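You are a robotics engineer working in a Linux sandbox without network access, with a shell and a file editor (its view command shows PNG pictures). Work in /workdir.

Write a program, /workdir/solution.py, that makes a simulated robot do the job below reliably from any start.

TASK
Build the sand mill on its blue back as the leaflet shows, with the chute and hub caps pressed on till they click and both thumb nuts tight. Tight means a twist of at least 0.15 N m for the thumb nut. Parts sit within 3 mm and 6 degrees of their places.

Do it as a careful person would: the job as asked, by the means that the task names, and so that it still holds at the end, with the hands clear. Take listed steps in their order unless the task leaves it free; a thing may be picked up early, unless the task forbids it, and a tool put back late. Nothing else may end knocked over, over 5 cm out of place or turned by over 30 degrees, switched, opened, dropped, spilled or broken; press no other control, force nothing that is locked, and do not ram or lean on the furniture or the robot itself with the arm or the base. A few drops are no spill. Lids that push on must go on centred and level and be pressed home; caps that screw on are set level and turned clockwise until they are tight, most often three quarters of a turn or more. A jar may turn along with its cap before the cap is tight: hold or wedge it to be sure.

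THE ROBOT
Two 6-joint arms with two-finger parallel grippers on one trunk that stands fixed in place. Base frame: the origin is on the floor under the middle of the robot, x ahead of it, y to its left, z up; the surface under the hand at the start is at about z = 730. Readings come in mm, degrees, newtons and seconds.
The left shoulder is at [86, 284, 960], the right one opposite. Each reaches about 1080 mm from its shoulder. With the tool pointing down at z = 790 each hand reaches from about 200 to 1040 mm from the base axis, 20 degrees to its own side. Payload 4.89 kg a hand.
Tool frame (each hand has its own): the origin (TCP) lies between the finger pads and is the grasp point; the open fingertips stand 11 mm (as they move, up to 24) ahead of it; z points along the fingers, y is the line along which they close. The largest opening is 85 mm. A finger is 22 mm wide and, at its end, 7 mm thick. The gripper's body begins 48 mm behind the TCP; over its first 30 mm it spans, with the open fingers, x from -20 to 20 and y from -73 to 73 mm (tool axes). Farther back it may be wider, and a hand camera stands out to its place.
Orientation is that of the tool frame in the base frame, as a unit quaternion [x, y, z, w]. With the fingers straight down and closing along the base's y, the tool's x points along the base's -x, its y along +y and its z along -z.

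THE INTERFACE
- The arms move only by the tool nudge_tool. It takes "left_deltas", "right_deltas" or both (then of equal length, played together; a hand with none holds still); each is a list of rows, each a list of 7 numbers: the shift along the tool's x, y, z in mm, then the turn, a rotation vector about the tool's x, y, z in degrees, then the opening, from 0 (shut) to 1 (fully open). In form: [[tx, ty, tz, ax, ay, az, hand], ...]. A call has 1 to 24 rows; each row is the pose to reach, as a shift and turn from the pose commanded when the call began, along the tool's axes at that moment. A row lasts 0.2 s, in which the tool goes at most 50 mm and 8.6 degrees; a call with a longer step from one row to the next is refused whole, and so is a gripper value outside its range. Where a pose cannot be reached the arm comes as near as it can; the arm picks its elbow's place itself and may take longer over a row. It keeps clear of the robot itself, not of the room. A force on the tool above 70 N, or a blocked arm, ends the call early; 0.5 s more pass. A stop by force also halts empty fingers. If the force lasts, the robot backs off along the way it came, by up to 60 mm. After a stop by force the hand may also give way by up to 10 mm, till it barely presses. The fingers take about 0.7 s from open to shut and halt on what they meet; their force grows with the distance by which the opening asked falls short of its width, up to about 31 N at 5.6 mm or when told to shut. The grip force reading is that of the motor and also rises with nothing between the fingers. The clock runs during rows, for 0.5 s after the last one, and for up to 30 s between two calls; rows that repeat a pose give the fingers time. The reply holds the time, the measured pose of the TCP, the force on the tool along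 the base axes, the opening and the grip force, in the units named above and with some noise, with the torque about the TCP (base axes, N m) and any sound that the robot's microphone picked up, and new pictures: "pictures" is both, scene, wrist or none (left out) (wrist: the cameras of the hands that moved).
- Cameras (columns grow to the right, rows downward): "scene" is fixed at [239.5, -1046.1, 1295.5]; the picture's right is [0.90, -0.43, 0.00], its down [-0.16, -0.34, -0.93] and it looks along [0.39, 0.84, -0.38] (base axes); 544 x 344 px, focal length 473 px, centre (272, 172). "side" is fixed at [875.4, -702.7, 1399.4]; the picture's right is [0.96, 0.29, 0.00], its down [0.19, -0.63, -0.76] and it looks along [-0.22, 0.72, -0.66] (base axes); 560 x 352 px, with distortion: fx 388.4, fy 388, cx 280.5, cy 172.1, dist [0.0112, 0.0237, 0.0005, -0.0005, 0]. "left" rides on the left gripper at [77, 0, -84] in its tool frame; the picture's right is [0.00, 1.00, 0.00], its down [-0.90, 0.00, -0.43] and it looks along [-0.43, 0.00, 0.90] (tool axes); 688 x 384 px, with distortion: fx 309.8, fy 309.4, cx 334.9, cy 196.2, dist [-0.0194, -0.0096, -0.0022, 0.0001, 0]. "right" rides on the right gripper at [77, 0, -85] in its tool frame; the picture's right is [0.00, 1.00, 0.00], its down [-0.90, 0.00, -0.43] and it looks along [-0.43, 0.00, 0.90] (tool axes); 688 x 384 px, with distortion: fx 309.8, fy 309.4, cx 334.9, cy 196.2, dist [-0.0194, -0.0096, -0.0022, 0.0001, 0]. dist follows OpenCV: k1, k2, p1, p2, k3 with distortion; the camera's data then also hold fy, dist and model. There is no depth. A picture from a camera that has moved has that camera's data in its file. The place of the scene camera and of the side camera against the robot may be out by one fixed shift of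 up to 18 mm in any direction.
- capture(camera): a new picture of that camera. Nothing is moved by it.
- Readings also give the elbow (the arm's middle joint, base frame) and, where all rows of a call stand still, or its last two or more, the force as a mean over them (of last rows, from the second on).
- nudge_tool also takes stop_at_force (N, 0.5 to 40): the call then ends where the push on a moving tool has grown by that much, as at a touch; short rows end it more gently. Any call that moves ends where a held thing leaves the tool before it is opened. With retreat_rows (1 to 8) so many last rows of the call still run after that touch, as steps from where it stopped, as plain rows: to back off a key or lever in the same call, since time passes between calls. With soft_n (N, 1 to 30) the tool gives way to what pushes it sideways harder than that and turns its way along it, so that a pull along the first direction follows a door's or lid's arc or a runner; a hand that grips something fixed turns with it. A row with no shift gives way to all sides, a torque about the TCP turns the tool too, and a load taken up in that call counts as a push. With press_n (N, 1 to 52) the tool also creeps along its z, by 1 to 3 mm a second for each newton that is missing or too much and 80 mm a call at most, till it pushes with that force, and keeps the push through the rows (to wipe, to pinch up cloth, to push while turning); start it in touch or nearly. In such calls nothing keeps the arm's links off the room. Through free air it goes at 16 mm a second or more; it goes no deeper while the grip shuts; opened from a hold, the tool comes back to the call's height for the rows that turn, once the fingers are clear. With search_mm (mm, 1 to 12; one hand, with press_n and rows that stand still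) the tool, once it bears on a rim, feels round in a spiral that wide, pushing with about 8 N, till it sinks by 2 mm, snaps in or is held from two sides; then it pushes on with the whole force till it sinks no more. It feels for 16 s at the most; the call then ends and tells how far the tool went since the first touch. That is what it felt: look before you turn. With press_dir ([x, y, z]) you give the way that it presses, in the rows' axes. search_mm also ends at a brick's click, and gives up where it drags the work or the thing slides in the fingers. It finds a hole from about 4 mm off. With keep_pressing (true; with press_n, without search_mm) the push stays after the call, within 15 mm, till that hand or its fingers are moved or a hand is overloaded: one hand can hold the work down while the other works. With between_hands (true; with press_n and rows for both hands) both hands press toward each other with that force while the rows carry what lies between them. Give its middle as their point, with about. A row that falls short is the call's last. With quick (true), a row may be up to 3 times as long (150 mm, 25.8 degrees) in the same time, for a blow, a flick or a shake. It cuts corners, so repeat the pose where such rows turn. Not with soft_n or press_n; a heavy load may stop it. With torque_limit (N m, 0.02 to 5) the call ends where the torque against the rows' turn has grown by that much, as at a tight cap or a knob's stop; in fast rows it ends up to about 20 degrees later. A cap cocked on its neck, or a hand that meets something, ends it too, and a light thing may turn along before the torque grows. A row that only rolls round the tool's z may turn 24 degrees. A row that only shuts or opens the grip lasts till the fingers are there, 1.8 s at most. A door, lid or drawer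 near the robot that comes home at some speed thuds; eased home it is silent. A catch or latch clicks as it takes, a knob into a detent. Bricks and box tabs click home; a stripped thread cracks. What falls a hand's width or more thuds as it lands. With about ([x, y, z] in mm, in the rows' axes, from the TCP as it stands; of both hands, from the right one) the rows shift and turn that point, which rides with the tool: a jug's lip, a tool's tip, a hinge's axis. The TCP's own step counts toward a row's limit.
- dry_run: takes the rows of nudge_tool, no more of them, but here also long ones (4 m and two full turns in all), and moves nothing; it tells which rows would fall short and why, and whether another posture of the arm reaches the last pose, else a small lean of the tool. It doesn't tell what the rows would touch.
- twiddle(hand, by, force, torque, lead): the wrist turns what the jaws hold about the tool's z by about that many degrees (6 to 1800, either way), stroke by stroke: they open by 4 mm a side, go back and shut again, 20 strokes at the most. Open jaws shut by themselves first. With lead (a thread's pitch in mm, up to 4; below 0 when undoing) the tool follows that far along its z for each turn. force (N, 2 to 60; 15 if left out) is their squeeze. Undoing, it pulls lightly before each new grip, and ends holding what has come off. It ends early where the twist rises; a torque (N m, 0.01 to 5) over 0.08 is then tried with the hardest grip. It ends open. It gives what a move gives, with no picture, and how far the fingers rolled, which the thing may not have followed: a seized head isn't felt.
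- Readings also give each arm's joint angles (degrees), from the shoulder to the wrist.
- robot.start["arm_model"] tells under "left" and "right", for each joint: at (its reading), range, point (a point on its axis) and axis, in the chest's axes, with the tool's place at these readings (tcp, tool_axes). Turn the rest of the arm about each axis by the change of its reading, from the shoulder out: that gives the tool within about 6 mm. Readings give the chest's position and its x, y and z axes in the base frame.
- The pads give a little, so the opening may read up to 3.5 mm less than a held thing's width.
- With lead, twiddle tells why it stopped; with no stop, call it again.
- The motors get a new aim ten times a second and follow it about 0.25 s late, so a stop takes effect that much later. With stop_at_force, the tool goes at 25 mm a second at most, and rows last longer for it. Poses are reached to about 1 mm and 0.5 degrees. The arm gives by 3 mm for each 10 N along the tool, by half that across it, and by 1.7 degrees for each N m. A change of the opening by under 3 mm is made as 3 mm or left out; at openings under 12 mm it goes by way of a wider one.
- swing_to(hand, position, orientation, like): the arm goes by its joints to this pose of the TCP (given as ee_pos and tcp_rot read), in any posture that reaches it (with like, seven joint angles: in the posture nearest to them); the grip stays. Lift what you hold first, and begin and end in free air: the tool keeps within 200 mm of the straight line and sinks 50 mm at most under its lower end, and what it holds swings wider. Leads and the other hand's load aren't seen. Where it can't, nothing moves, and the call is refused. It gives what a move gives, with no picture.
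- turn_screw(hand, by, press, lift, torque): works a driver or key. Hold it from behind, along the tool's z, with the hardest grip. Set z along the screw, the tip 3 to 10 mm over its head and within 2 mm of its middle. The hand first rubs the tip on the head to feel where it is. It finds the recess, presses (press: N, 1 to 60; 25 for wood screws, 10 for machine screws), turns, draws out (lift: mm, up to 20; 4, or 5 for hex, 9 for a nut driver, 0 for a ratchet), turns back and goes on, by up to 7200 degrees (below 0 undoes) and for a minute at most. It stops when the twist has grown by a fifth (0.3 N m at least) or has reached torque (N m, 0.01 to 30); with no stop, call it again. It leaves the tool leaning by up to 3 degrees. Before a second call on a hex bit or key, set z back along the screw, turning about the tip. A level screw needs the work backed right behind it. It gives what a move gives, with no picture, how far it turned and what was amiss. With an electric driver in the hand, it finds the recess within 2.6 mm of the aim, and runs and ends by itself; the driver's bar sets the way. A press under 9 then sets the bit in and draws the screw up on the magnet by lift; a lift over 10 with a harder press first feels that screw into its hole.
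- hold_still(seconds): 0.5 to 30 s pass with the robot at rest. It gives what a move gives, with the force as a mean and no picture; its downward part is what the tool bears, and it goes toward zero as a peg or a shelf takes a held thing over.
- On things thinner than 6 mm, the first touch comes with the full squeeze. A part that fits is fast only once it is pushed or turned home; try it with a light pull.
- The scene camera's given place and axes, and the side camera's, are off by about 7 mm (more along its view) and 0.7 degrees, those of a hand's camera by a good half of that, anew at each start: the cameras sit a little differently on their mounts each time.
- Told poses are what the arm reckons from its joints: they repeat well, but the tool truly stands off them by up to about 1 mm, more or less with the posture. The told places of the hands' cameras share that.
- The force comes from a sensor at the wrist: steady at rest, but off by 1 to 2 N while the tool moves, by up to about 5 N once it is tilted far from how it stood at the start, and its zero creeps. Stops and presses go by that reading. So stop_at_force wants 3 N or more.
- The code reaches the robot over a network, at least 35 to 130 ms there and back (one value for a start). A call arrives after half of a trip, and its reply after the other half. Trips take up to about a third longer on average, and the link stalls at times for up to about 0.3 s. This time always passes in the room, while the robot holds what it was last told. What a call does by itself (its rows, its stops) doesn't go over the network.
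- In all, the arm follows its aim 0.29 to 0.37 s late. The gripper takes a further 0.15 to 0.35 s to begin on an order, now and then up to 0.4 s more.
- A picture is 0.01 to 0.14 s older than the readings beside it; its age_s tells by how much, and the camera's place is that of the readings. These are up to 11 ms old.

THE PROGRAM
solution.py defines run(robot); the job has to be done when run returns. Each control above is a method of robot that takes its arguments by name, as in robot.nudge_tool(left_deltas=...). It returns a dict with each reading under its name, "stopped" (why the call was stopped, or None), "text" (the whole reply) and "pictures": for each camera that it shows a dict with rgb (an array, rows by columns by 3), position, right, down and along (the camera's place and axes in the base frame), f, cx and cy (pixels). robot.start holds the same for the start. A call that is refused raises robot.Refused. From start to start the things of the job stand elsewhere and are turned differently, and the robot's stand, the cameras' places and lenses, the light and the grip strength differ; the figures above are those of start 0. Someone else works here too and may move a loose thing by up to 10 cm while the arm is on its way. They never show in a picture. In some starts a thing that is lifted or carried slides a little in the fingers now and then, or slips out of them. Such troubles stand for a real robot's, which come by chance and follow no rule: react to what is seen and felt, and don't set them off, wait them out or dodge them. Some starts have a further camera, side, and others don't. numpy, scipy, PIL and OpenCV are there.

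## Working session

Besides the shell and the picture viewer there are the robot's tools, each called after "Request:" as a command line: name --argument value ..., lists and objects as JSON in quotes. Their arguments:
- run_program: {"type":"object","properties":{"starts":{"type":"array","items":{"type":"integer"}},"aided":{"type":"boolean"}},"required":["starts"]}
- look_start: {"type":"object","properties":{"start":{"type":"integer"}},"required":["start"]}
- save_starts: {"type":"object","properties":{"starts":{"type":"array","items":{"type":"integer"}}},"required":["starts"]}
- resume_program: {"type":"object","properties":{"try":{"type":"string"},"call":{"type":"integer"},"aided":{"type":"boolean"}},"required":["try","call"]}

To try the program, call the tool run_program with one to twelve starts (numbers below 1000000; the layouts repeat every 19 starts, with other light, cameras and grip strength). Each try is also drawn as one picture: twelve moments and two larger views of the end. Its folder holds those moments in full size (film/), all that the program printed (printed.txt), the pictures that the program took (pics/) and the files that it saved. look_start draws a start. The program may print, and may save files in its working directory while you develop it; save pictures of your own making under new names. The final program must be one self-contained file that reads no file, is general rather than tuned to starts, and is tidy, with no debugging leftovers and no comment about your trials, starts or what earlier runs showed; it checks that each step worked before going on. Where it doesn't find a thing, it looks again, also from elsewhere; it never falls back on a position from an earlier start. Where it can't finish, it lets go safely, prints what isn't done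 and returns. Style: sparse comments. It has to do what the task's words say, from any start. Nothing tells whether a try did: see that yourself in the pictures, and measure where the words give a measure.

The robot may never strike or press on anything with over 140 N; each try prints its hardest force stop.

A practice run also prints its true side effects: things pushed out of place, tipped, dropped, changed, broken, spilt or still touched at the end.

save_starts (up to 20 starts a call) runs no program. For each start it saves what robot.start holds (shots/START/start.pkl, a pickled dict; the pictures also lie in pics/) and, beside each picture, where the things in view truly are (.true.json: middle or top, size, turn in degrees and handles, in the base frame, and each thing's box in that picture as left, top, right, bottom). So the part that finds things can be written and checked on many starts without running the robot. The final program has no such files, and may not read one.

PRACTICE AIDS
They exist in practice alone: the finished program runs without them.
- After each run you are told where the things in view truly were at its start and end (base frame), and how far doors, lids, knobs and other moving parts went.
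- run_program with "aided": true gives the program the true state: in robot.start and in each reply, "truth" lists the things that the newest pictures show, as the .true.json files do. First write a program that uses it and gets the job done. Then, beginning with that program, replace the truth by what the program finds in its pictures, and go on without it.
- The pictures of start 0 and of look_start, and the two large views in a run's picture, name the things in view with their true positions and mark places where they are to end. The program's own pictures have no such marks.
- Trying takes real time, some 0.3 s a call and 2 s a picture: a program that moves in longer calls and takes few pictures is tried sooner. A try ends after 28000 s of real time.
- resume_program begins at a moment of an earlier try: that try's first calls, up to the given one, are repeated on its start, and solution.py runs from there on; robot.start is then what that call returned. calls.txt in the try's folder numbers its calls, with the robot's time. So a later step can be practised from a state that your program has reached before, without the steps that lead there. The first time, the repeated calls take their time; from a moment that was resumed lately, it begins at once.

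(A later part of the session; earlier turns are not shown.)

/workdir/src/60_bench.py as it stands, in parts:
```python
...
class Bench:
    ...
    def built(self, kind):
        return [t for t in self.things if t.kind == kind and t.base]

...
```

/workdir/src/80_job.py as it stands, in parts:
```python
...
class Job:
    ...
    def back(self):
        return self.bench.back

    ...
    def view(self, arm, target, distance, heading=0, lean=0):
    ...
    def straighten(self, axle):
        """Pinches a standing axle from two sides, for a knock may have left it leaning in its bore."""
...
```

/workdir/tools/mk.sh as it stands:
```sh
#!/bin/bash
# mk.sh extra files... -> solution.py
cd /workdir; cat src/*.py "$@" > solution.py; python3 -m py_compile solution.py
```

```bash
cd /workdir; cp -r src old/src_m; sed -i "s/'set_down','feel_for')/'set_down','feel_for','straighten')/" tools/dev.py; cat > /tmp/res.py <<'E'
DEV['resume']=('033_start238',67); DEV['until']=5
_i2=Job.__init__
def _init2(self,robot):
    _i2(self,robot); self.troubled=True
    def prep():
        for ax in self.bench.built('axle'): self.straighten(ax)
        self.view(self.busy, self.back.centre, 200)
        raise KeyboardInterrupt
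    self.prepare=prep
Job.__init__=_init2
E
tools/mk.sh tools/dev.py /tmp/res.py; sed -n 1,60p runs/033_start238/dev.txt | cut -c1-200
```

```text
[0 t0 r0] find_back
[2 t0 r3] survey ((-45 -290 330) (0 -120 380) (0 120 380) (-25 290 330))
[3 t4 r6]  calibrate r
[5 t7 r10]    fit fit_back p3 back [-0. -0.  0.  0.  0. -0.] s0.73/1096
[12 t17 r23]    fit fit p7 back [ 9.9 -5.3  0.   0.   0.   0.1] s0.40/4016
[12 t17 r23]    fit fit p7 back [2.9 1.2 0.  0.  0.  0.3] s0.92/4073
[12 t17 r23]    fit fit p7 back [-0.8 -0.2  0.   0.   0.  -2.3] s0.17/4201
[12 t17 r24]    fit fit p7 back [ 6.4 -3.8  0.   0.   0.   1.7] s0.22/4057
[12 t17 r25]    fit fit p7 back [2.9 1.2 0.  0.  0.  0.3] s0.92/4073
[12 t17 r27]    fit fit p7 back [-1.3 -0.9  0.   0.   0.   0.1] s0.19/4114
[12 t17 r28]    fit fit p7 back [9.7 2.2 0.  0.  0.  0.1] s0.38/3983
[12 t17 r28]    fit fit p7 back [2.9 1.2 0.  0.  0.  0.3] s0.92/4073
[12 t17 r29]    fit fit p7 back [-2.3 -1.4  0.   0.   0.  -4. ] s0.23/4268
[12 t17 r29]    fit fit p7 back [0.  0.  0.  0.  0.  0.1] s0.92/4073
[17 t30 r40]  calibrate l
[19 t34 r45]    fit fit_back p10 back [-0.2 -0.2  0.   0.   0.   0.2] s0.49/1042
[26 t44 r60]    fit fit p14 back [ 0.5  0.7  0.   0.   0.  -0.4] s0.97/3920
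[26 t44 r61]    fit fit p14 back [ 7.6  4.9  0.   0.   0.  -1. ] s0.97/3920
[26 t44 r61]    fit fit p14 back [-4.6 -2.7  0.   0.   0.  -5.1] s0.32/3700
[26 t44 r62]    fit fit p14 back [ 0.5  0.7  0.   0.   0.  -0.4] s0.97/3920
[26 t44 r62]    fit fit p14 back [ 7.6  5.   0.   0.   0.  -1. ] s0.97/3920
[26 t44 r62]    fit fit p14 back [-6.9 -4.3  0.   0.   0.  -5.4] s0.32/3702
[26 t44 r63]    fit fit p14 back [ 0.5  0.7  0.   0.   0.  -0.4] s0.97/3920
[26 t44 r63]    fit fit p14 back [ 7.5  4.9  0.   0.   0.  -1. ] s0.97/3921
[26 t44 r63]    fit fit p14 back [-2.4  0.1  0.   0.   0.  -5.3] s0.29/3685
[26 t44 r64]    fit fit p14 back [ 0.   0.   0.   0.   0.  -0.1] s0.97/3920
[30 t54 r92]   new leaflet[981.  -11.9 730.   -0.4] tray[767.  265.5 730.   90. ] tray[ 769.4 -317.5  730.    91.2] chute[ 726.9 -398.7  734.   -91.3] wheel[825.4 175.  734.   26.7] wheel[847.1 340.3 
[30 t54 r92]   missing [('axle', None)]
[30 t54 r92] survey ((-93.13 289.81 320) (-53.13 89.81 380))
[34 t70 r105]   new stand[673.  240.6 734.   90. ] stand[673.  290.6 734.   90. ] stand[673.  340.6 734.   90. ]
[34 t70 r105] place_back
[34 t70 r106]   plan l back 2.4 lean 0 head -15/-14 goal lean 0 w15.5 0.4s
[34 t70 r106]  inspect l back[825.1 -21.  730.  -16. ] [ 807.8  -30.6  761.3 -166. ]
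[36 t74 r110]    fit shows p19 back [ 0.3 -0.3  0.   0.   0.   0.1] s0.98 l0.90 
[36 t74 r110]    fit trace_rim p19 rim [-0.2 -3.6  0.   0.   0.  -0.1] s0.94  
[36 t74 r110]   = True
[36 t74 r110]   plan l back 2.4 lean 0 head -15/-14 goal lean 0 w15.5 0.1s
[36 t74 r110]  reach_for l back[825.3 -21.3 730.  -15.9] [ 808.   -31.   761.3 -166. ] 32
[39 t77 r113]    fit shows p20 back [-0.2  0.1  0.   0.   0.  -0. ] s0.98 l0.89 
[40 t81 r116]   = True
[47 t93 r132]    ~true p21 sand mill back [765.0, -22.0, 762.0] yaw -21.0 tilt 0 [730.0, 794.0]
[47 t93 r132]   fit fit_back p21 back [ 1.2 -1.3  0.   0.   0.  -5.4] s0.97/1092
[47 t93 r132] STEP 0 axle None
[47 t93 r132]  plan l axle 0.1 lean 0 head 1/-7 goal lean 0 w6 0.4s
[47 t93 r132] inspect l stand[673.  240.6 734.   90. ] [673.  240.6 788.8  14. ]
[49 t96 r136]   fit shows p22 stand [ 0.6 -0.4  0.   0.   0.   0. ] s0.83  
[49 t96 r136]   fit trace_rim p22 rim [-0.1  2.3  0.   0.   0.  -0. ] s0.87  
[49 t96 r136]  = True
[49 t96 r136]  plan l axle 0.1 lean 0 head 1/-7 goal lean 0 w6 0.0s
[49 t96 r136] reach_for l stand[673.3 241.2 734.   90. ] [673.3 241.2 788.8  26.6] 22
[52 t100 r141]   fit shows p23 stand [0.2 0.2 0.  0.  0.  0. ] s0.86  
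[53 t103 r144]  = True
[58 t110 r155]   ~inhand p24 steel axle [ 0.   0.2 29. ] tilt 0 believed [ 0.  0. 29.] 0
[58 t110 r155]  held p24 [ 0.1  0.1 -0.2  0.   0.1  0. ] s0.94/50  w6.0
[58 t110 r155]  fit fit_back p24 back [-0.7  0.3  0.   0.   0.   0.1] s0.95/1068
[60 t115 r161] ! stopped in row 14 (left hand): the held thing left the tool; the commanded pose is now the measured one
[60 t115 r161] lose axle[791.   10.3 756.   68.8]
[60 t115 r161] PRINT Trying again: the axle slipped out of the hand.
[60 t115 r161] recover False
[64 t120 r166] STEP 0 axle None
```

Request:
resume_program --try "033_start238" --call 67 --aided true

```text
start 238: the program ran to its end; ended at 160 s after 20 calls; force stops 0; side effects: none; picture: runs/034_start238/film.png
truly, at the start (base frame, mm): sand mill back middle [825.0, -21.0, 762.0], turned -16.0 degrees; cross bar middle [769.0, -245.0, 748.0], turned -89.0 degrees; steel axle middle [673.0, 341.0, 760.0], turned -90.0 degrees; red paddle wheel middle [825.0, 176.0, 749.0], turned 147.0 degrees; steel axle middle [673.0, 291.0, 760.0], turned -90.0 degrees; yellow paddle wheel middle [846.0, 341.0, 749.0], turned -73.0 degrees; steel axle middle [673.0, 241.0, 760.0], turned -90.0 degrees; green paddle wheel middle [751.0, 273.0, 749.0], turned 173.0 degrees; sand hopper middle [854.0, -334.0, 754.0], turned -99.0 degrees; mill foot middle [781.0, -364.0, 754.0], turned -89.0 degrees; hub cap middle [849.0, 265.0, 740.0], turned 176.0 degrees; hub cap middle [749.0, 160.0, 740.0], turned 110.0 degrees; hub cap middle [690.0, 153.0, 740.0], turned 17.0 degrees; sand chute middle [718.0, -402.0, 751.0], turned -89.0 degrees; thumb nut middle [689.0, -323.0, 741.0], turned -33.0 degrees; thumb nut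 middle [673.0, -391.0, 741.0], turned -89.0 degrees
truly, at the end (base frame, mm): sand mill back middle [765.0, -22.0, 762.0], turned -21.0 degrees; cross bar middle [769.0, -245.0, 748.0], turned -89.0 degrees; steel axle middle [673.0, 341.0, 760.0], turned -90.0 degrees; red paddle wheel middle [825.0, 176.0, 749.0], turned 147.0 degrees; steel axle middle [673.0, 291.0, 760.0], turned -90.0 degrees; yellow paddle wheel middle [846.0, 341.0, 749.0], turned -73.0 degrees; steel axle middle [790.0, 8.0, 761.0], turned -140.0 degrees; green paddle wheel middle [751.0, 273.0, 749.0], turned 173.0 degrees; sand hopper middle [854.0, -334.0, 754.0], turned -99.0 degrees; mill foot middle [781.0, -364.0, 754.0], turned -89.0 degrees; hub cap middle [849.0, 265.0, 740.0], turned 176.0 degrees; hub cap middle [749.0, 160.0, 740.0], turned 110.0 degrees; hub cap middle [690.0, 153.0, 740.0], turned 17.0 degrees; sand chute middle [718.0, -402.0, 751.0], turned -89.0 degrees; thumb nut middle [689.0, -323.0, 741.0], turned -33.0 degrees; thumb nut middle [673.0, -391.0, 741.0], turned -89.0 degrees
END 14 left; t 160 real 176
```

```bash
cd /workdir; cut -c1-220 runs/034_start238/dev.txt; cut -c1-260 runs/034_start238/calls_dev.txt; grep -o 'steel_axle[^ ]*' runs/034_start238/truth.txt | grep '\[7[89]'
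```

```text
[67 t0 r135] straighten axle[790.5   9.2 735.   68.7]
[67 t0 r135]   plan l axle 1.3 lean 0 head -52/38 goal lean 0 w6 0.4s
[69 t128 r140]   fit fit_back p1 back [ 0.1 -0.2  0.   0.   0.  -0.1] s0.90/689 axle s0.42/96
[76 t141 r155]   fit fit_back p2 back [-0.1  0.2  0.   0.   0.   0.1] s0.96/680 axle s0.27/96
[83 t153 r169]   ~true p3 steel axle [790.0, 8.0, 761.0] yaw -140.0 tilt 0 [735.0, 787.0]
[83 t153 r169] recover True
[87 t160 r176] PRINT END 14 left; t 160 real 176
68 t128.1 l 17r [ -9.    0.8   5.9  -0.   -0.  121.9   1. ]  -> [791.1, 9.4, 838.9] F[-0.1, 0.2, 0.5] T[-0.05, -0.01, 0.0] w85.2 j6 -61.1 
70 t129.3 l 2r [-0.3 -0.4 -0.1 -0.1  0.1  0.1  0.3]  -> [789.7, 8.9, 838.8] F[-0.1, -0.2, 0.1] T[0.03, -0.02, -0.01] w22.1 j6 -60.9 
71 t132.9 l 15r [-0.1  0.2 60.1  0.1 -0.1  0.1  0.3] {'stop_at_force': 5} -> [790.3, 8.8, 779.0] F[-0.3, -0.6, 0.9] T[0.1, -0.04, 0.01] w22.1 j6 -60.9 
72 t134.6 l 3r [0. 0. 0. 0. 0. 0. 0.]  -> [790.2, 8.8, 779.0] F[-0.2, -0.8, 1.2] T[0.13, -0.02, 0.02] w6.0 j6 -60.9 
73 t136.2 l 3r [0.  0.  0.  0.  0.  0.  0.3]  -> [790.2, 8.8, 779.0] F[-0.2, -0.8, 1.4] T[0.12, -0.02, 0.01] w22.1 j6 -60.9 
74 t137.6 l 4r [  0.1   0.1 -60.2   0.    0.   -0.    0.3]  -> [790.5, 8.6, 839.0] F[0.2, -0.5, 0.0] T[0.09, 0.03, -0.02] w22.1 j6 -60.9 
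75 t140.9 l 13r [  0.2   0.1   0.    0.2  -0.  -89.9   0.3]  -> [790.7, 9.0, 839.2] F[-0.3, 0.2, 0.7] T[-0.02, -0.04, 0.0] w22.1 j6 28.7 
77 t142.1 l 2r [ 0.1  0.3  0.1  0.   0.1 -0.2  0.3]  -> [790.7, 9.0, 839.3] F[-0.2, 0.0, 0.6] T[0.0, -0.03, 0.0] w22.1 j6 28.6 
78 t145.7 l 15r [ 0.  -0.  60.2  0.   0.   0.   0.3] {'stop_at_force': 5} -> [790.5, 9.1, 778.4] F[-0.4, -0.3, 1.0] T[0.05, -0.05, 0.0] w22.1 j6 28.6 
79 t147.3 l 3r [0. 0. 0. 0. 0. 0. 0.]  -> [790.5, 9.2, 778.4] F[-0.7, -0.9, 0.7] T[0.12, -0.1, 0.0] w6.0 j6 28.5 
80 t149.2 l 3r [0.  0.  0.  0.  0.  0.  0.3]  -> [790.5, 9.2, 778.4] F[-0.7, -0.9, 0.9] T[0.13, -0.11, 0.01] w22.1 j6 28.5 
81 t150.6 l 4r [ -0.    0.  -60.4  -0.    0.    0.    1. ]  -> [790.0, 9.5, 839.6] F[-0.4, -0.2, -0.2] T[0.04, -0.05, -0.01] w85.2 j6 28.8 
82 t152.7 l 7r [ 44.9 -15.3 -27.9  -0.1   0.1  40.7   1. ]  -> [748.4, -12.5, 867.1] F[-0.5, 0.2, 0.7] T[-0.02, -0.05, 0.0] w85.2 j6 -9.6 
84 t153.8 l 2r [ 0.  0.  0. -0.  0. -0.  1.]  -> [748.5, -12.5, 867.0] F[-0.2, 0.1, 0.5] T[0.01, -0.01, -0.01] w85.2 j6 -9.5 
85 t154.8 r 2r [ 0.  0.  0. -0.  0. -0.  1.]  -> [453.2, -349.8, 979.7] F[-0.5, 0.2, -0.2] T[-0.04, -0.08, 0.0] w85.2 j6 -19.5 
86 t158.4 l 15r [ 443.9  155.9 -113.3   -0.     0.   -22.8    1. ]  -> [454.7, 355.9, 980.4] F[-0.3, -0.7, 0.4] T[0.09, -0.04, -0.01] w85.2 j6 -19.9 
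87 t159.5 r 2r [-0.1 -0.2 -0.2 -0.1 -0.  -0.   1. ]  -> [453.2, -349.8, 979.7] F[-0.7, 0.6, 0.1] T[-0.09, -0.09, 0.01] w85.2 j6 -19.5 
steel_axle[791.0,10.0,761.0]y-139t5
steel_axle[790.0,10.0,761.0]y-140t4
steel_axle[790.0,8.0,761.0]y-140t0
```

```bash
cd /workdir; awk 'length>120{print FILENAME": "FNR": "length}' src/*.py; tools/mk.sh tools/dev.py; cat tools/sum.py; df -h /workdir | tail -1; nproc
```

```text
src/20_parts.py: 66: 121
src/35_find.py: 151: 127
src/35_find.py: 166: 121
src/35_find.py: 177: 126
src/35_find.py: 447: 122
# sum.py run... : one line per step: calls, sounds, twists, troubles
import sys,re
for r in sys.argv[1:]:
    L=open(f'/workdir/runs/{r}/dev.txt').read().split('\n'); print('==',r); out=[]; cur=['prep',0,[]]; n=0
    def flush(n): out.append(f"{cur[0]}:{n-cur[1]}"+(' '+' '.join(cur[2]) if cur[2] else ''))
    for i,l in enumerate(L):
        m=re.match(r'\[(\d+) t',l)
        if not m: continue
        n=int(m.group(1)); t=l.split(']',1)[1].strip()
        if t.startswith('STEP'): flush(n); cur=[t.split()[2],n,[]]
        elif t.startswith('!'):
            h=re.search(r'heard: ([a-z, ]+)',t); cur[2].append('<'+(h.group(1) if h else t[2:50])+'>')
        elif t.startswith('PRINT') and 'END' not in t: cur[2].append('{'+t[6:70]+'}')
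        elif t.startswith('nip_up'): cur[2].append('nip'+t.split()[2])
        elif t.startswith('= 0.') and cur[2] and cur[2][-1].startswith('nip'): cur[2][-1]+='='+t[2:]
        elif t.split()[0] in('gauge','push_home','make_way','look_for','put_aside'): cur[2].append(t.split()[0])
        elif t.startswith('let_go at'):
            pass
    flush(n); print(' | '.join(out))
/dev/vda        252G  8.5G   73G  11% /
2
```

Request:
run_program --starts '[1000,1001,1002,1003,1004,1005,1006,1007]'

```text
start 1000: the program ran to its end; ended at 1091 s after 575 calls; force stops 0; side effects: none; picture: runs/035_start1000/film.png
truly, at the start (base frame, mm): sand mill back middle [919.0, 71.0, 762.0], turned 69.0 degrees; cross bar middle [878.0, -137.0, 748.0], turned 86.0 degrees; steel axle middle [773.0, 441.0, 760.0], turned -90.0 degrees; red paddle wheel middle [943.0, 291.0, 749.0], turned -90.0 degrees; steel axle middle [773.0, 391.0, 760.0], turned -90.0 degrees; yellow paddle wheel middle [928.0, 427.0, 749.0], turned -1.0 degrees; steel axle middle [773.0, 341.0, 760.0], turned -90.0 degrees; green paddle wheel middle [848.0, 368.0, 749.0], turned -42.0 degrees; sand hopper middle [941.0, -258.0, 754.0], turned -88.0 degrees; mill foot middle [871.0, -256.0, 754.0], turned -88.0 degrees; hub cap middle [838.0, 464.0, 740.0], turned 37.0 degrees; hub cap middle [874.0, 252.0, 740.0], turned 35.0 degrees; hub cap middle [778.0, 201.0, 736.0], turned -118.0 degrees; sand chute middle [809.0, -296.0, 751.0], turned -88.0 degrees; thumb nut middle [817.0, -218.0, 741.0], turned -22.0 degrees; thumb nut middle [763.0, -287.0, 741.0], turned -88.0 degrees
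truly, at the end (base frame, mm): sand mill back middle [794.0, 59.0, 762.0], turned 2.0 degrees; cross bar middle [786.0, 49.0, 782.0], turned 2.0 degrees; red paddle wheel middle [805.0, 98.0, 758.0], turned -88.0 degrees; steel axle middle [781.0, 45.0, 761.0], turned -118.0 degrees; yellow paddle wheel middle [781.0, 45.0, 758.0], turned -57.0 degrees; green paddle wheel middle [809.0, -6.0, 758.0], turned -58.0 degrees; sand hopper middle [791.0, 156.0, 755.0], turned 2.0 degrees; mill foot middle [799.0, -50.0, 755.0], turned 2.0 degrees; hub cap middle [781.0, 44.0, 788.0], turned -58.0 degrees; hub cap middle [809.0, -7.0, 788.0], turned 97.0 degrees; hub cap middle [805.0, 97.0, 788.0], turned -140.0 degrees; sand chute middle [760.0, 94.0, 752.0], turned 2.0 degrees; thumb nut middle [768.0, -48.0, 789.0], turned -30.0 degrees; thumb nut middle [760.0, 146.0, 789.0], turned 176.0 degrees
END 0 left; t 1091 real 2216

start 1001: the program ran to its end; ended at 1165 s after 602 calls; force stops 0; side effects: none; picture: runs/035_start1001/film.png
truly, at the start (base frame, mm): sand mill back middle [950.0, -38.0, 762.0], turned -7.0 degrees; cross bar middle [868.0, -241.0, 748.0], turned -90.0 degrees; steel axle middle [796.0, 343.0, 760.0], turned -94.0 degrees; red paddle wheel middle [959.0, 198.0, 749.0], turned -88.0 degrees; steel axle middle [793.0, 293.0, 760.0], turned -94.0 degrees; yellow paddle wheel middle [955.0, 289.0, 749.0], turned 160.0 degrees; steel axle middle [789.0, 243.0, 760.0], turned -94.0 degrees; green paddle wheel middle [864.0, 262.0, 749.0], turned 22.0 degrees; sand hopper middle [924.0, -481.0, 750.0], turned -169.0 degrees; mill foot middle [878.0, -360.0, 754.0], turned -90.0 degrees; hub cap middle [809.0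, 374.0, 740.0], turned 164.0 degrees; hub cap middle [796.0, 186.0, 740.0], turned -97.0 degrees; hub cap middle [894.0, 145.0, 740.0], turned 78.0 degrees; sand chute middle [815.0, -397.0, 751.0], turned -90.0 degrees; thumb nut middle [770.0, -326.0, 741.0], turned -90.0 degrees; thumb nut middle [770.0, -386.0, 741.0], turned -90.0 degrees
truly, at the end (base frame, mm): sand mill back middle [772.0, -7.0, 762.0], turned 12.0 degrees; cross bar middle [764.0, -17.0, 782.0], turned 12.0 degrees; red paddle wheel middle [775.0, 33.0, 758.0], turned -18.0 degrees; yellow paddle wheel middle [761.0, -23.0, 758.0], turned 72.0 degrees; green paddle wheel middle [798.0, -69.0, 758.0], turned -3.0 degrees; sand hopper middle [752.0, 89.0, 755.0], turned 12.0 degrees; mill foot middle [796.0, -113.0, 755.0], turned 12.0 degrees; hub cap middle [760.0, -23.0, 788.0], turned 47.0 degrees; hub cap middle [775.0, 33.0, 788.0], turned -111.0 degrees; hub cap middle [797.0, -68.0, 788.0], turned 144.0 degrees; sand chute middle [732.0, 21.0, 752.0], turned 12.0 degrees; thumb nut middle [764.0, -117.0, 789.0], turned -86.0 degrees; thumb nut middle [723.0, 73.0, 789.0], turned -152.0 degrees
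END 0 left; t 1165 real 2232

start 1002: the program ran to its end; ended at 1071 s after 563 calls; force stops 0; side effects: none; picture: runs/035_start1002/film.png
truly, at the start (base frame, mm): sand mill back middle [806.0, -36.0, 762.0], turned 109.0 degrees; cross bar middle [820.0, -242.0, 748.0], turned -92.0 degrees; steel axle middle [750.0, 336.0, 760.0], turned -91.0 degrees; red paddle wheel middle [918.0, 184.0, 749.0], turned -91.0 degrees; steel axle middle [750.0, 286.0, 760.0], turned -91.0 degrees; yellow paddle wheel middle [855.0, 347.0, 749.0], turned 108.0 degrees; steel axle middle [749.0, 236.0, 760.0], turned -91.0 degrees; green paddle wheel middle [929.0, 317.0, 749.0], turned 2.0 degrees; sand hopper middle [908.0, -398.0, 754.0], turned 23.0 degrees; mill foot middle [827.0, -361.0, 754.0], turned -92.0 degrees; hub cap middle [755.0, 374.0, 740.0], turned -73.0 degrees; hub cap middle [843.0, 145.0, 740.0], turned -145.0 degrees; hub cap middle [794.0, 199.0, 740.0], turned -3.0 degrees; sand chute middle [761.0, -395.0, 751.0], turned -92.0 degrees; thumb nut middle [719.0, -323.0, 741.0], turned -92.0 degrees; thumb nut middle [717.0, -383.0, 741.0], turned -92.0 degrees
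truly, at the end (base frame, mm): sand mill back middle [721.0, -25.0, 762.0], turned 170.0 degrees; cross bar middle [733.0, -18.0, 782.0], turned 170.0 degrees; steel axle middle [720.0, 42.0, 761.0], turned -115.0 degrees; red paddle wheel middle [703.0, -61.0, 758.0], turned -100.0 degrees; steel axle middle [737.0, -14.0, 761.0], turned -100.0 degrees; yellow paddle wheel middle [737.0, -14.0, 758.0], turned 110.0 degrees; steel axle middle [703.0, -60.0, 761.0], turned -114.0 degrees; green paddle wheel middle [720.0, 42.0, 758.0], turned -10.0 degrees; sand hopper middle [705.0, -121.0, 755.0], turned 170.0 degrees; mill foot middle [740.0, 83.0, 755.0], turned 170.0 degrees; hub cap middle [721.0, 42.0, 788.0], turned -20.0 degrees; hub cap middle [738.0, -14.0, 788.0], turned -132.0 degrees; hub cap middle [704.0, -61.0, 788.0], turned -23.0 degrees; sand chute middle [747.0, -66.0, 752.0], turned 170.0 degrees; thumb nut middle [769.0, 74.0, 789.0], turned -112.0 degrees; thumb nut middle [737.0, -117.0, 789.0], turned 175.0 degrees
END 0 left; t 1070 real 2246

start 1003: the program ran to its end; ended at 1065 s after 560 calls; force stops 0; side effects: none; picture: runs/035_start1003/film.png
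truly, at the start (base frame, mm): sand mill back middle [819.0, -17.0, 762.0], turned -139.0 degrees; cross bar middle [787.0, -258.0, 748.0], turned -101.0 degrees; steel axle middle [673.0, 341.0, 760.0], turned -90.0 degrees; red paddle wheel middle [973.0, 252.0, 745.0], turned 172.0 degrees; steel axle middle [673.0, 291.0, 760.0], turned -90.0 degrees; yellow paddle wheel middle [846.0, 341.0, 749.0], turned -73.0 degrees; steel axle middle [673.0, 241.0, 760.0], turned -90.0 degrees; green paddle wheel middle [761.0, 247.0, 749.0], turned 101.0 degrees; sand hopper middle [842.0, -394.0, 754.0], turned -101.0 degrees; mill foot middle [773.0, -376.0, 754.0], turned -101.0 degrees; hub cap middle [708.0, 317.0, 740.0], turned -1.0 degrees; hub cap middle [753.0, 186.0, 740.0], turned -90.0 degrees; hub cap middle [672.0, 155.0, 740.0], turned 54.0 degrees; sand chute middle [703.0, -400.0, 751.0], turned -101.0 degrees; thumb nut middle [719.0, -311.0, 741.0], turned 20.0 degrees; thumb nut middle [662.0, -380.0, 741.0], turned -101.0 degrees
truly, at the end (base frame, mm): sand mill back middle [772.0, -31.0, 762.0], turned -137.0 degrees; cross bar middle [773.0, -16.0, 782.0], turned -137.0 degrees; red paddle wheel middle [789.0, -66.0, 758.0], turned -152.0 degrees; yellow paddle wheel middle [772.0, -10.0, 758.0], turned -76.0 degrees; green paddle wheel middle [718.0, 9.0, 758.0], turned 103.0 degrees; sand hopper middle [839.0, -101.0, 755.0], turned -137.0 degrees; mill foot middle [697.0, 49.0, 755.0], turned -136.0 degrees; hub cap middle [773.0, -10.0, 788.0], turned -18.0 degrees; hub cap middle [790.0, -65.0, 788.0], turned -105.0 degrees; hub cap middle [718.0, 10.0, 788.0], turned 109.0 degrees; sand chute middle [820.0, -34.0, 752.0], turned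 -138.0 degrees; thumb nut middle [722.0, 68.0, 789.0], turned 20.0 degrees; thumb nut middle [855.0, -73.0, 789.0], turned -130.0 degrees; hopper tray middle [772.0, -329.0, 737.0], turned -101.0 degrees; wheel tray middle [768.0, 266.0, 738.0], turned -90.0 degrees
END 0 left; t 1065 real 2242

start 1004: the program ran to its end; ended at 1021 s after 574 calls; force stops 0; side effects: none; picture: runs/035_start1004/film.png
truly, at the start (base frame, mm): sand mill back middle [833.0, 56.0, 762.0], turned -111.0 degrees; cross bar middle [817.0, -146.0, 748.0], turned -81.0 degrees; red paddle wheel middle [1038.0, 486.0, 745.0], turned 32.0 degrees; steel axle middle [723.0, 391.0, 760.0], turned -90.0 degrees; yellow paddle wheel middle [896.0, 441.0, 749.0], turned -73.0 degrees; steel axle middle [723.0, 341.0, 760.0], turned -90.0 degrees; green paddle wheel middle [891.0, 360.0, 749.0], turned -25.0 degrees; sand hopper middle [930.0, -270.0, 754.0], turned -55.0 degrees; mill foot middle [845.0, -261.0, 754.0], turned -81.0 degrees; hub cap middle [754.0, 391.0, 740.0], turned -50.0 degrees; hub cap middle [741.0, 185.0, 736.0], turned 83.0 degrees; hub cap middle [897.0, 215.0, 736.0], turned 97.0 degrees; sand chute middle [787.0, -308.0, 751.0], turned -81.0 degrees; thumb nut middle [775.0, -223.0, 741.0], turned 27.0 degrees; thumb nut middle [742.0, -304.0, 741.0], turned -81.0 degrees; wheel tray middle [818.0, 366.0, 738.0], turned -90.0 degrees
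truly, at the end (base frame, mm): sand mill back middle [718.0, 55.0, 762.0], turned -6.0 degrees; cross bar middle [708.0, 47.0, 782.0], turned -6.0 degrees; red paddle wheel middle [734.0, 91.0, 758.0], turned -6.0 degrees; steel axle middle [702.0, 43.0, 761.0], turned -127.0 degrees; yellow paddle wheel middle [702.0, 42.0, 758.0], turned 174.0 degrees; green paddle wheel middle [723.0, -12.0, 758.0], turned -66.0 degrees; sand hopper middle [729.0, 151.0, 755.0], turned -6.0 degrees; mill foot middle [706.0, -54.0, 755.0], turned -6.0 degrees; hub cap middle [703.0, 43.0, 788.0], turned -78.0 degrees; hub cap middle [735.0, 92.0, 788.0], turned 74.0 degrees; hub cap middle [723.0, -12.0, 788.0], turned 153.0 degrees; sand chute middle [689.0, 94.0, 752.0], turned -6.0 degrees; thumb nut middle [676.0, -47.0, 789.0], turned 53.0 degrees; thumb nut middle [696.0, 146.0, 789.0], turned -161.0 degrees; wheel tray middle [818.0, 366.0, 738.0], turned -90.0 degrees
END 0 left; t 1021 real 2237

start 1005: the program ran to its end; ended at 1072 s after 555 calls; force stops 0; side effects: none; picture: runs/035_start1005/film.png
truly, at the start (base frame, mm): sand mill back middle [862.0, 86.0, 762.0], turned 84.0 degrees; cross bar middle [864.0, -103.0, 748.0], turned -88.0 degrees; steel axle middle [773.0, 491.0, 760.0], turned -90.0 degrees; red paddle wheel middle [943.0, 341.0, 749.0], turned -90.0 degrees; steel axle middle [773.0, 441.0, 760.0], turned -90.0 degrees; yellow paddle wheel middle [972.0, 503.0, 749.0], turned -133.0 degrees; steel axle middle [773.0, 391.0, 760.0], turned -90.0 degrees; green paddle wheel middle [857.0, 467.0, 749.0], turned -53.0 degrees; sand hopper middle [955.0, -197.0, 754.0], turned 6.0 degrees; mill foot middle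 [878.0, -222.0, 754.0], turned -88.0 degrees; hub cap middle [813.0, 389.0, 740.0], turned -1.0 degrees; hub cap middle [823.0, 240.0, 736.0], turned 22.0 degrees; hub cap middle [821.0, 311.0, 740.0], turned -173.0 degrees; sand chute middle [815.0, -261.0, 751.0], turned -88.0 degrees; thumb nut middle [813.0, -177.0, 741.0], turned 39.0 degrees; thumb nut middle [770.0, -251.0, 741.0], turned -88.0 degrees
truly, at the end (base frame, mm): sand mill back middle [758.0, 112.0, 762.0], turned 9.0 degrees; cross bar middle [750.0, 101.0, 782.0], turned 9.0 degrees; steel axle middle [780.0, 49.0, 761.0], turned -112.0 degrees; red paddle wheel middle [765.0, 152.0, 758.0], turned -81.0 degrees; steel axle middle [764.0, 152.0, 761.0], turned -112.0 degrees; yellow paddle wheel middle [747.0, 96.0, 758.0], turned 129.0 degrees; steel axle middle [747.0, 96.0, 761.0], turned -111.0 degrees; green paddle wheel middle [780.0, 49.0, 758.0], turned -66.0 degrees; sand hopper middle [744.0, 208.0, 755.0], turned 9.0 degrees; mill foot middle [775.0, 4.0, 755.0], turned 9.0 degrees; hub cap middle [747.0, 96.0, 788.0], turned -25.0 degrees; hub cap middle [765.0, 151.0, 788.0], turned 10.0 degrees; hub cap middle [780.0, 48.0, 788.0], turned -116.0 degrees; sand chute middle [720.0, 142.0, 752.0], turned 8.0 degrees; thumb nut middle [744.0, 3.0, 789.0], turned 0.0 degrees; thumb nut middle [714.0, 194.0, 789.0], turned -170.0 degrees
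END 0 left; t 1072 real 2172

start 1006: the program ran to its end; ended at 1022 s after 571 calls; force stops 0; side effects: none; picture: runs/035_start1006/film.png
truly, at the start (base frame, mm): sand mill back middle [799.0, 45.0, 762.0], turned -58.0 degrees; cross bar middle [818.0, -192.0, 748.0], turned -90.0 degrees; steel axle middle [730.0, 392.0, 760.0], turned -88.0 degrees; red paddle wheel middle [941.0, 244.0, 749.0], turned -13.0 degrees; steel axle middle [732.0, 342.0, 760.0], turned -88.0 degrees; yellow paddle wheel middle [895.0, 385.0, 749.0], turned -106.0 degrees; steel axle middle [734.0, 292.0, 760.0], turned -88.0 degrees; green paddle wheel middle [816.0, 316.0, 749.0], turned 33.0 degrees; sand hopper middle [899.0, -314.0, 754.0], turned -90.0 degrees; mill foot middle [828.0, -310.0, 754.0], turned -90.0 degrees; hub cap middle [725.0, 430.0, 740.0], turned -36.0 degrees; hub cap middle [748.0, 261.0, 740.0], turned -60.0 degrees; hub cap middle [766.0, 212.0, 740.0], turned 58.0 degrees; sand chute middle [765.0, -347.0, 751.0], turned -90.0 degrees; thumb nut middle [720.0, -276.0, 741.0], turned -90.0 degrees; thumb nut middle [720.0, -336.0, 741.0], turned -90.0 degrees
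truly, at the end (base frame, mm): sand mill back middle [741.0, 22.0, 762.0], turned -7.0 degrees; cross bar middle [730.0, 15.0, 782.0], turned -6.0 degrees; steel axle middle [725.0, 10.0, 761.0], turned -127.0 degrees; red paddle wheel middle [757.0, 59.0, 758.0], turned -37.0 degrees; yellow paddle wheel middle [725.0, 10.0, 758.0], turned 173.0 degrees; green paddle wheel middle [745.0, -44.0, 758.0], turned -7.0 degrees; sand hopper middle [753.0, 119.0, 755.0], turned -7.0 degrees; mill foot middle [729.0, -87.0, 755.0], turned -7.0 degrees; hub cap middle [745.0, -44.0, 788.0], turned 18.0 degrees; hub cap middle [757.0, 59.0, 788.0], turned -62.0 degrees; hub cap middle [725.0, 10.0, 788.0], turned 106.0 degrees; sand chute middle [713.0, 61.0, 752.0], turned -7.0 degrees; thumb nut middle [720.0, 113.0, 789.0], turned -17.0 degrees; thumb nut middle [698.0, -80.0, 789.0], turned -94.0 degrees; wheel tray middle [828.0, 321.0, 738.0], turned -88.0 degrees; hopper tray middle [818.0, -264.0, 737.0], turned -90.0 degrees
END 0 left; t 1022 real 2101

start 1007: the program ran to its end; ended at 996 s after 551 calls; force stops 0; side effects: none; picture: runs/035_start1007/film.png
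truly, at the start (base frame, mm): sand mill back middle [760.0, 83.0, 762.0], turned -91.0 degrees; cross bar middle [748.0, -209.0, 748.0], turned -88.0 degrees; steel axle middle [677.0, 389.0, 760.0], turned -90.0 degrees; red paddle wheel middle [866.0, 279.0, 749.0], turned 28.0 degrees; steel axle middle [677.0, 339.0, 760.0], turned -90.0 degrees; yellow paddle wheel middle [850.0, 390.0, 749.0], turned -73.0 degrees; steel axle middle [677.0, 289.0, 760.0], turned -90.0 degrees; green paddle wheel middle [770.0, 302.0, 749.0], turned -159.0 degrees; sand hopper middle [980.0, -258.0, 750.0], turned -105.0 degrees; mill foot middle [764.0, -327.0, 754.0], turned -88.0 degrees; hub cap middle [770.0, 368.0, 740.0], turned 41.0 degrees; hub cap middle [789.0, 214.0, 740.0], turned 76.0 degrees; hub cap middle [689.0, 257.0, 740.0], turned -56.0 degrees; sand chute middle [702.0, -367.0, 751.0], turned -88.0 degrees; thumb nut middle [699.0, -279.0, 741.0], turned -121.0 degrees; thumb nut middle [657.0, -358.0, 741.0], turned -88.0 degrees
truly, at the end (base frame, mm): sand mill back middle [722.0, -4.0, 762.0], turned -98.0 degrees; cross bar middle [715.0, 7.0, 782.0], turned -98.0 degrees; steel axle middle [710.0, 12.0, 761.0], turned -128.0 degrees; red paddle wheel middle [758.0, -21.0, 758.0], turned -38.0 degrees; steel axle middle [655.0, -7.0, 761.0], turned -113.0 degrees; yellow paddle wheel middle [710.0, 12.0, 758.0], turned -68.0 degrees; steel axle middle [758.0, -21.0, 761.0], turned -113.0 degrees; green paddle wheel middle [655.0, -7.0, 758.0], turned 172.0 degrees; sand hopper middle [818.0, -17.0, 755.0], turned -97.0 degrees; mill foot middle [613.0, 10.0, 755.0], turned -98.0 degrees; hub cap middle [758.0, -20.0, 788.0], turned 13.0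 degrees; hub cap middle [655.0, -7.0, 788.0], turned 106.0 degrees; hub cap middle [710.0, 12.0, 788.0], turned -56.0 degrees; sand chute middle [762.0, 23.0, 752.0], turned -98.0 degrees; thumb nut middle [621.0, 41.0, 789.0], turned -6.0 degrees; thumb nut middle [813.0, 14.0, 789.0], turned -100.0 degrees
END 0 left; t 996 real 2047
```

```bash
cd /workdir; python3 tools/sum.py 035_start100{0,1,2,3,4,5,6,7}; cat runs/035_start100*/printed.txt
```

```text
== 035_start1000
prep:49 put_aside | axle:22 | axle:22 | axle:33 look_for | chute:26 <snap> | wheel:23 | wheel:22 | wheel:22 | hopper:32 | foot:22 | bar:22 | nut:77 | nut:126 nip5=0.29 nip5=0.30 | cap:25 <snap> | cap:24 <snap> | cap:28 <snap>
== 035_start1001
prep:52 | axle:23 | axle:63 look_for | axle:22 | chute:26 <snap> | wheel:29 | wheel:22 | wheel:22 | hopper:23 | foot:22 | bar:22 | nut:78 | nut:121 nip5=0.30 nip5=0.29 | cap:25 <snap> | cap:24 <snap> | cap:28 <snap>
== 035_start1002
prep:44 | axle:23 | axle:22 | axle:22 | chute:28 <snap> | wheel:23 | wheel:24 | wheel:22 | hopper:25 | foot:22 | bar:23 | nut:79 | nut:127 nip5=0.26 nip5=0.28 | cap:24 <snap> | cap:24 <snap> | cap:31 <snap>
== 035_start1003
prep:47 | axle:22 | axle:22 | axle:22 | chute:26 <snap> | wheel:23 | wheel:22 | wheel:22 | hopper:23 | foot:22 | bar:22 | nut:76 | nut:123 nip5=0.32 nip5=0.35 | cap:34 <snap> <pop> push_home <snap> | cap:25 <snap> | cap:29 <snap>
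== 035_start1004
prep:59 put_aside | axle:22 | axle:22 | axle:22 | chute:25 <snap> | wheel:23 | wheel:22 | wheel:22 | hopper:23 | foot:22 | bar:22 | nut:79 | nut:126 nip5=0.21 nip5=0.22 | cap:25 <snap> | cap:32 <snap> | cap:28 <snap>
== 035_start1005
prep:43 | axle:22 | axle:22 | axle:22 | chute:26 <snap> | wheel:23 | wheel:22 | wheel:22 | hopper:24 | foot:23 | bar:22 | nut:77 | nut:130 nip5=0.26 nip5=0.24 | cap:25 <snap> | cap:24 <snap> | cap:28 <snap>
== 035_start1006
prep:43 | axle:22 | axle:22 | axle:22 | chute:26 <snap> | wheel:23 | wheel:41 look_for | wheel:22 | hopper:23 | foot:22 | bar:22 | nut:76 | nut:121 nip5=0.29 nip5=0.27 | cap:26 <snap> | cap:24 <snap> | cap:36 <snap>
== 035_start1007
prep:43 | axle:22 | axle:22 | axle:22 | chute:26 <snap> | wheel:23 | wheel:22 | wheel:22 | hopper:25 | foot:22 | bar:22 | nut:76 | nut:125 nip5=0.30 nip5=0.30 | cap:26 <snap> | cap:24 <snap> | cap:29 <snap >
END 0 left; t 1091 real 2216
END 0 left; t 1165 real 2232
END 0 left; t 1070 real 2246
END 0 left; t 1065 real 2242
END 0 left; t 1021 real 2237
END 0 left; t 1072 real 2172
END 0 left; t 1022 real 2101
END 0 left; t 996 real 2047
```

View /workdir/runs/035_start1004/film.png

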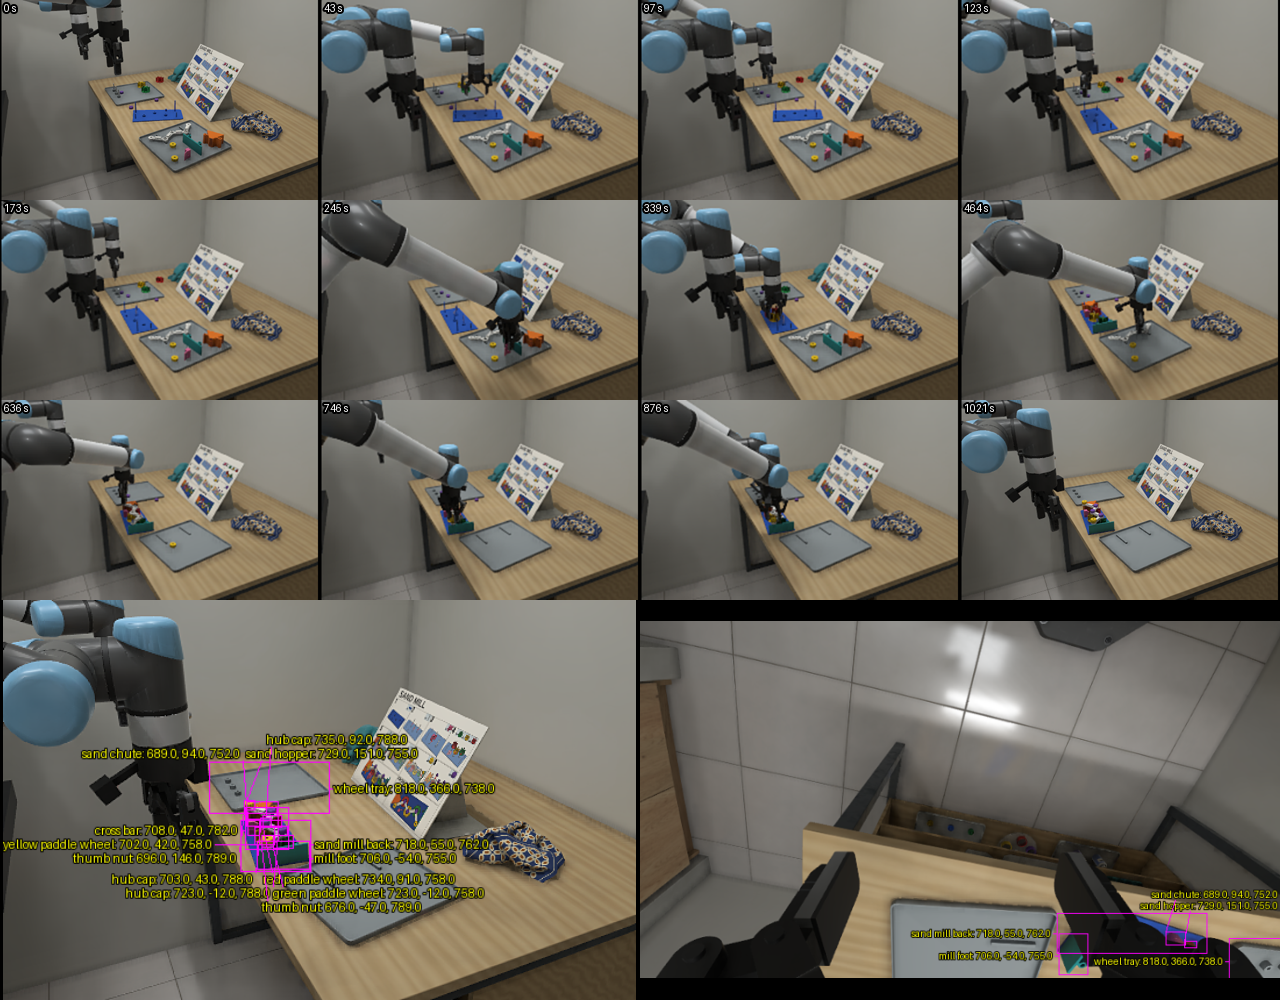

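```bash
cd /workdir; ls runs/035_start1001 | grep -v '^p[0-9]\|^ck'; grep -n -B14 -A22 'look_for' runs/035_start1001/dev.txt | cut -c1-200 | head -90
```

```text
calls.txt
calls_dev.txt
dev.txt
film
film.png
first.pkl
pics
printed.txt
solution.py
truth.txt
59-[67 t139 r223]  fit line_up p27 back [-0.3  0.3  0.   0.   0.   0. ] s0.92/952
60-[70 t143 r229]  held p28 [-0.2  0.2 -0.  -0.  -0.  -0. ] s0.50/24  w6.0
61-[70 t143 r229]  fit line_up p28 back [-0.1  0.3  0.   0.   0.  -0. ] s0.86/900
62-[70 t143 r229]  let_go at [12.4 38.   5.6 -0.2 -0.2 60. ]
63-[72 t147 r233] confirm axle[766.6  24.5 735.6  63.9]
64-[75 t152 r239]   fit fit_back p29 back [-0.   0.4  0.   0.   0.   0. ] s0.94/869 axle s0.86/96
65-[75 t152 r239]   fit confirm p29 axle [0.3 0.  0.1 0.1 0.1 0. ] s0.89  seat error [ 0.4  0.   0.1  0.1  0.4 -0. ]
66-[75 t152 r239]  = True
67-[75 t152 r239] STEP 1 axle None
68-[75 t152 r239]  plan l axle 0.2 lean 0 head -6/7 goal lean 0 w6 0.1s
69-[75 t152 r239] inspect l stand[795.5 245.1 734.   86.1] [795.5 245.1 777.8   0. ]
70-[77 t155 r243]   fit shows p30 stand [-3.8  2.1  0.   0.   0.   0. ] s0.54  
71-[77 t155 r243]  lose stand[793.2 241.5 734.   86.1]
72-[77 t155 r243]  = False
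73:[77 t155 r243] look_for axle None [793.2 241.5 759.8]
74-[81 t161 r251]   missing [('axle', None)]
75-[88 t194 r295]   fit locate_axle p35 axle [741.7 151.8 732.    0.    0.    0. ] s0.41  
76-[88 t194 r298]   locate 0.73 axle [741.7 151.8 757.8] tilt 0
77-[95 t213 r318]   fit locate_axle p38 axle [742.6 148.4 733.    0.    0.   -0. ] s0.33  
78-[95 t213 r320]   locate 0.63 axle [742.6 148.4 758.7] tilt 0
79-[102 t232 r339]   fit locate_axle p41 axle [816.4 143.9 732.2   0.    0.   -0. ] s0.22  
80-[102 t232 r341]   locate 0.59 axle [856.5 134.8 741. ] tilt 90
81-[109 t250 r361]   fit locate_axle p44 axle [948.9 318.3 732.4   0.    0.    0. ] s0.32  
82-[109 t250 r363]   locate 0.54 axle [948.9 318.3 758.2] tilt 0
83-[116 t269 r384]   fit locate_axle p47 axle [789.2 243.  732.7   0.    0.   -0. ] s0.69  
84-[116 t269 r386]   locate 1.05 axle [789.2 243.  758.5] tilt 0
85-[116 t269 r386]  plan l axle 0.1 lean 0 head -1/7 goal lean 0 w6 0.1s
86-[116 t269 r386] inspect l axle[789.2 243.  734.   -0. ] [789.2 243.  777.8   0. ]
87-[118 t276 r393]   fit shows p48 axle [ 0.  -0.1  0.   0.   0.   0. ] s0.60  
88-[118 t276 r393]   fit trace_rim p48 rim [-0.3  0.2  0.   0.   0.  -0. ] s0.86  
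89-[118 t276 r393]  = True
90-[118 t276 r393]  plan l axle 0.1 lean 0 head -1/7 goal lean 0 w6 0.0s
91-[118 t276 r393] reach_for l axle[789.2 242.9 734.   -0. ] [789.2 242.9 777.8  26.6] 22
92-[121 t280 r398]   fit shows p49 axle [0.  0.1 0.  0.  0.  0. ] s0.63  
93-[122 t283 r400]  = True
94-[127 t290 r411]  held p50 [-0.5  0.1 -0.3  0.   0.  -0. ] s0.69/26  w6.0
95-[127 t290 r411]  fit fit_back p50 back [ 0.  -0.7  0.   0.   0.   0. ] s0.95/959 axle s0.89/96
```

```bash
cd /workdir; grep -n -B10 -A14 'look_for' runs/035_start1000/dev.txt | cut -c1-180; echo; grep -n -B10 -A14 'look_for' runs/035_start1006/dev.txt | cut -c1-180
```

```text
90-[85 t173 r264]  held p31 [ 0.  -0.1  0.   0.  -0.   0. ] s0.79/29  w6.0
91-[85 t173 r264]  fit line_up p31 back [-0.1 -0.3  0.   0.   0.  -0.1] s0.94/807 axle s0.93/96
92-[88 t177 r270]  held p32 [-0.2 -0.   0.   0.  -0.  -0. ] s0.45/29  w6.0
93-[88 t177 r270]  fit line_up p32 back [-0.1  0.1  0.   0.   0.   0. ] s0.95/771 axle s0.97/96
94-[88 t177 r270]  let_go at [-13.5 -14.1   5.2  -0.2  -0.1  60.3]
95-[90 t181 r274] confirm axle[772.6  46.3 735.2  59.3]
96-[93 t186 r280]   fit fit_back p33 back [-0.2  0.2  0.   0.   0.  -0. ] s0.95/957 axle s0.80/96 axle s0.91/96
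97-[93 t186 r280]   fit confirm p33 axle [0.3 0.1 0.1 0.4 0.  0. ] s0.92  seat error [ 0.4  0.2  0.1  0.3  0.3 -0. ]
98-[93 t186 r280]  = True
99-[93 t186 r280] STEP 2 axle None
100:[93 t186 r280] look_for cap purple [778.5 201.6 735.2]
101-[97 t193 r288]   missing [('cap', 'purple')]
102-[104 t209 r308]   locate 1.29 cap [858.6 189.6 735.7] tilt 1
103-[104 t209 r308]  plan l axle 0.1 lean 0 head 6/-1 goal lean 0 w6 0.0s
104-[104 t209 r308] inspect l stand[773.8 341.2 734.   90. ] [773.8 341.2 777.8  90. ]
105-[106 t215 r317]   fit shows p39 stand [0.3 0.7 0.  0.  0.  0. ] s0.84  
106-[106 t215 r317]   fit trace_rim p39 rim [ 0.1  2.5  0.   0.   0.  -0. ] s0.90  
107-[106 t215 r317]  = True
108-[106 t215 r317]  plan l axle 0.1 lean 0 head 6/-1 goal lean 0 w6 0.0s
109-[106 t215 r317] reach_for l stand[773.1 341.5 734.   90. ] [773.1 341.5 777.8 180. ] 22
110-[109 t219 r321]   fit shows p40 stand [ 0.1 -0.3  0.   0.   0.   0. ] s0.84  
111-[110 t222 r324]  = True
112-[115 t230 r337]  held p41 [-0.3  0.1 -0.4 -0.   0.1 -0. ] s0.67/27  w6.0
113-[115 t230 r337]  fit fit_back p41 back [ 0.1 -0.1  0.   0.   0.   0.1] s0.95/804 axle s0.98/96 axle s1.00/96
114-[118 t235 r344]  held p42 [-0.  -0.1 -0.   0.   0.  -0. ] s0.69/29  w6.0

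157-[163 t288 r423]   fit shows p51 wheel [ 0.2 -1.4  0.   0.   0.  -1.1] s0.06 l0.00 
158-[163 t288 r423]  = False
159-[163 t288 r423]  plan l wheel 0.8 lean 0 head -2/-56 goal lean 0 w51 0.1s
160-[163 t288 r423] inspect l wheel[894.  384.4 734.   74.1] [894.  384.4 767.2  41.2]
161-[166 t290 r427]   fit check p52 wheel [0.2 0.3 0.  0.  0.  0.8] s0.02 l0.00 
162-[166 t290 r427]  lose wheel[894.  384.4 734.   74.1]
163-[166 t290 r427]   fit check p52 wheel [0. 0. 0. 0. 0. 0.] s0.76 l0.51 
164-[166 t290 r427]   gone wheel[894.  384.4 734.   74.1]
165-[166 t290 r427]   missing [('wheel', 'yellow')]
166-[166 t290 r427]  = False
167:[166 t290 r427] look_for wheel yellow [894.  384.4 748.8]
168-[170 t296 r434]   missing [('wheel', 'yellow')]
169-[177 t312 r453]   locate 1.26 wheel [875.2 293.9 749.2] tilt 0
170-[177 t312 r453]  plan l wheel 0.8 lean 0 head 1/-56 goal lean 0 w51 0.1s
171-[177 t312 r453] inspect l wheel[875.2 293.9 734.   10.9] [875.2 293.9 767.2   0. ]
172-[179 t319 r458]   fit shows p58 wheel [ 0.5 -0.1  0.   0.   0.   0.1] s0.90 l0.85 
173-[179 t319 r458]  = True
174-[179 t319 r458]  plan l wheel 0.8 lean 0 head 1/-56 goal lean 0 w51 0.1s
175-[179 t319 r458] reach_for l wheel[875.7 293.9 734.   11. ] [875.7 293.9 767.2   9.5] 63
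176-[182 t323 r462]   fit shows p59 wheel [-0.  -0.   0.   0.   0.  -0.1] s0.89 l0.87 
177-[183 t325 r464]  = True
178-[188 t333 r476]  held p60 [ 0.1  0.3 -0.5 -0.  -0.3  0.6] s0.80/505 l0.83 w51.2
179-[188 t333 r476]  fit fit_back p60 back [-0.3 -0.3  0.   0.   0.   0. ] s0.97/413 chute s0.91/116 axle s0.97/35 axle s0.58/10 axle s0.00/0
180-[191 t337 r481]  held p61 [ 0.1 -0.  -0.1  0.  -0.  -0. ] s0.77/505 l0.83 w51.2
181-[191 t337 r481]  fit line_up p61 back [0.1 0.3 0.  0.  0.  0.1] s0.99/379 chute s0.88/131 axle s0.94/36 axle s0.00/0 axle s0.00/0
```

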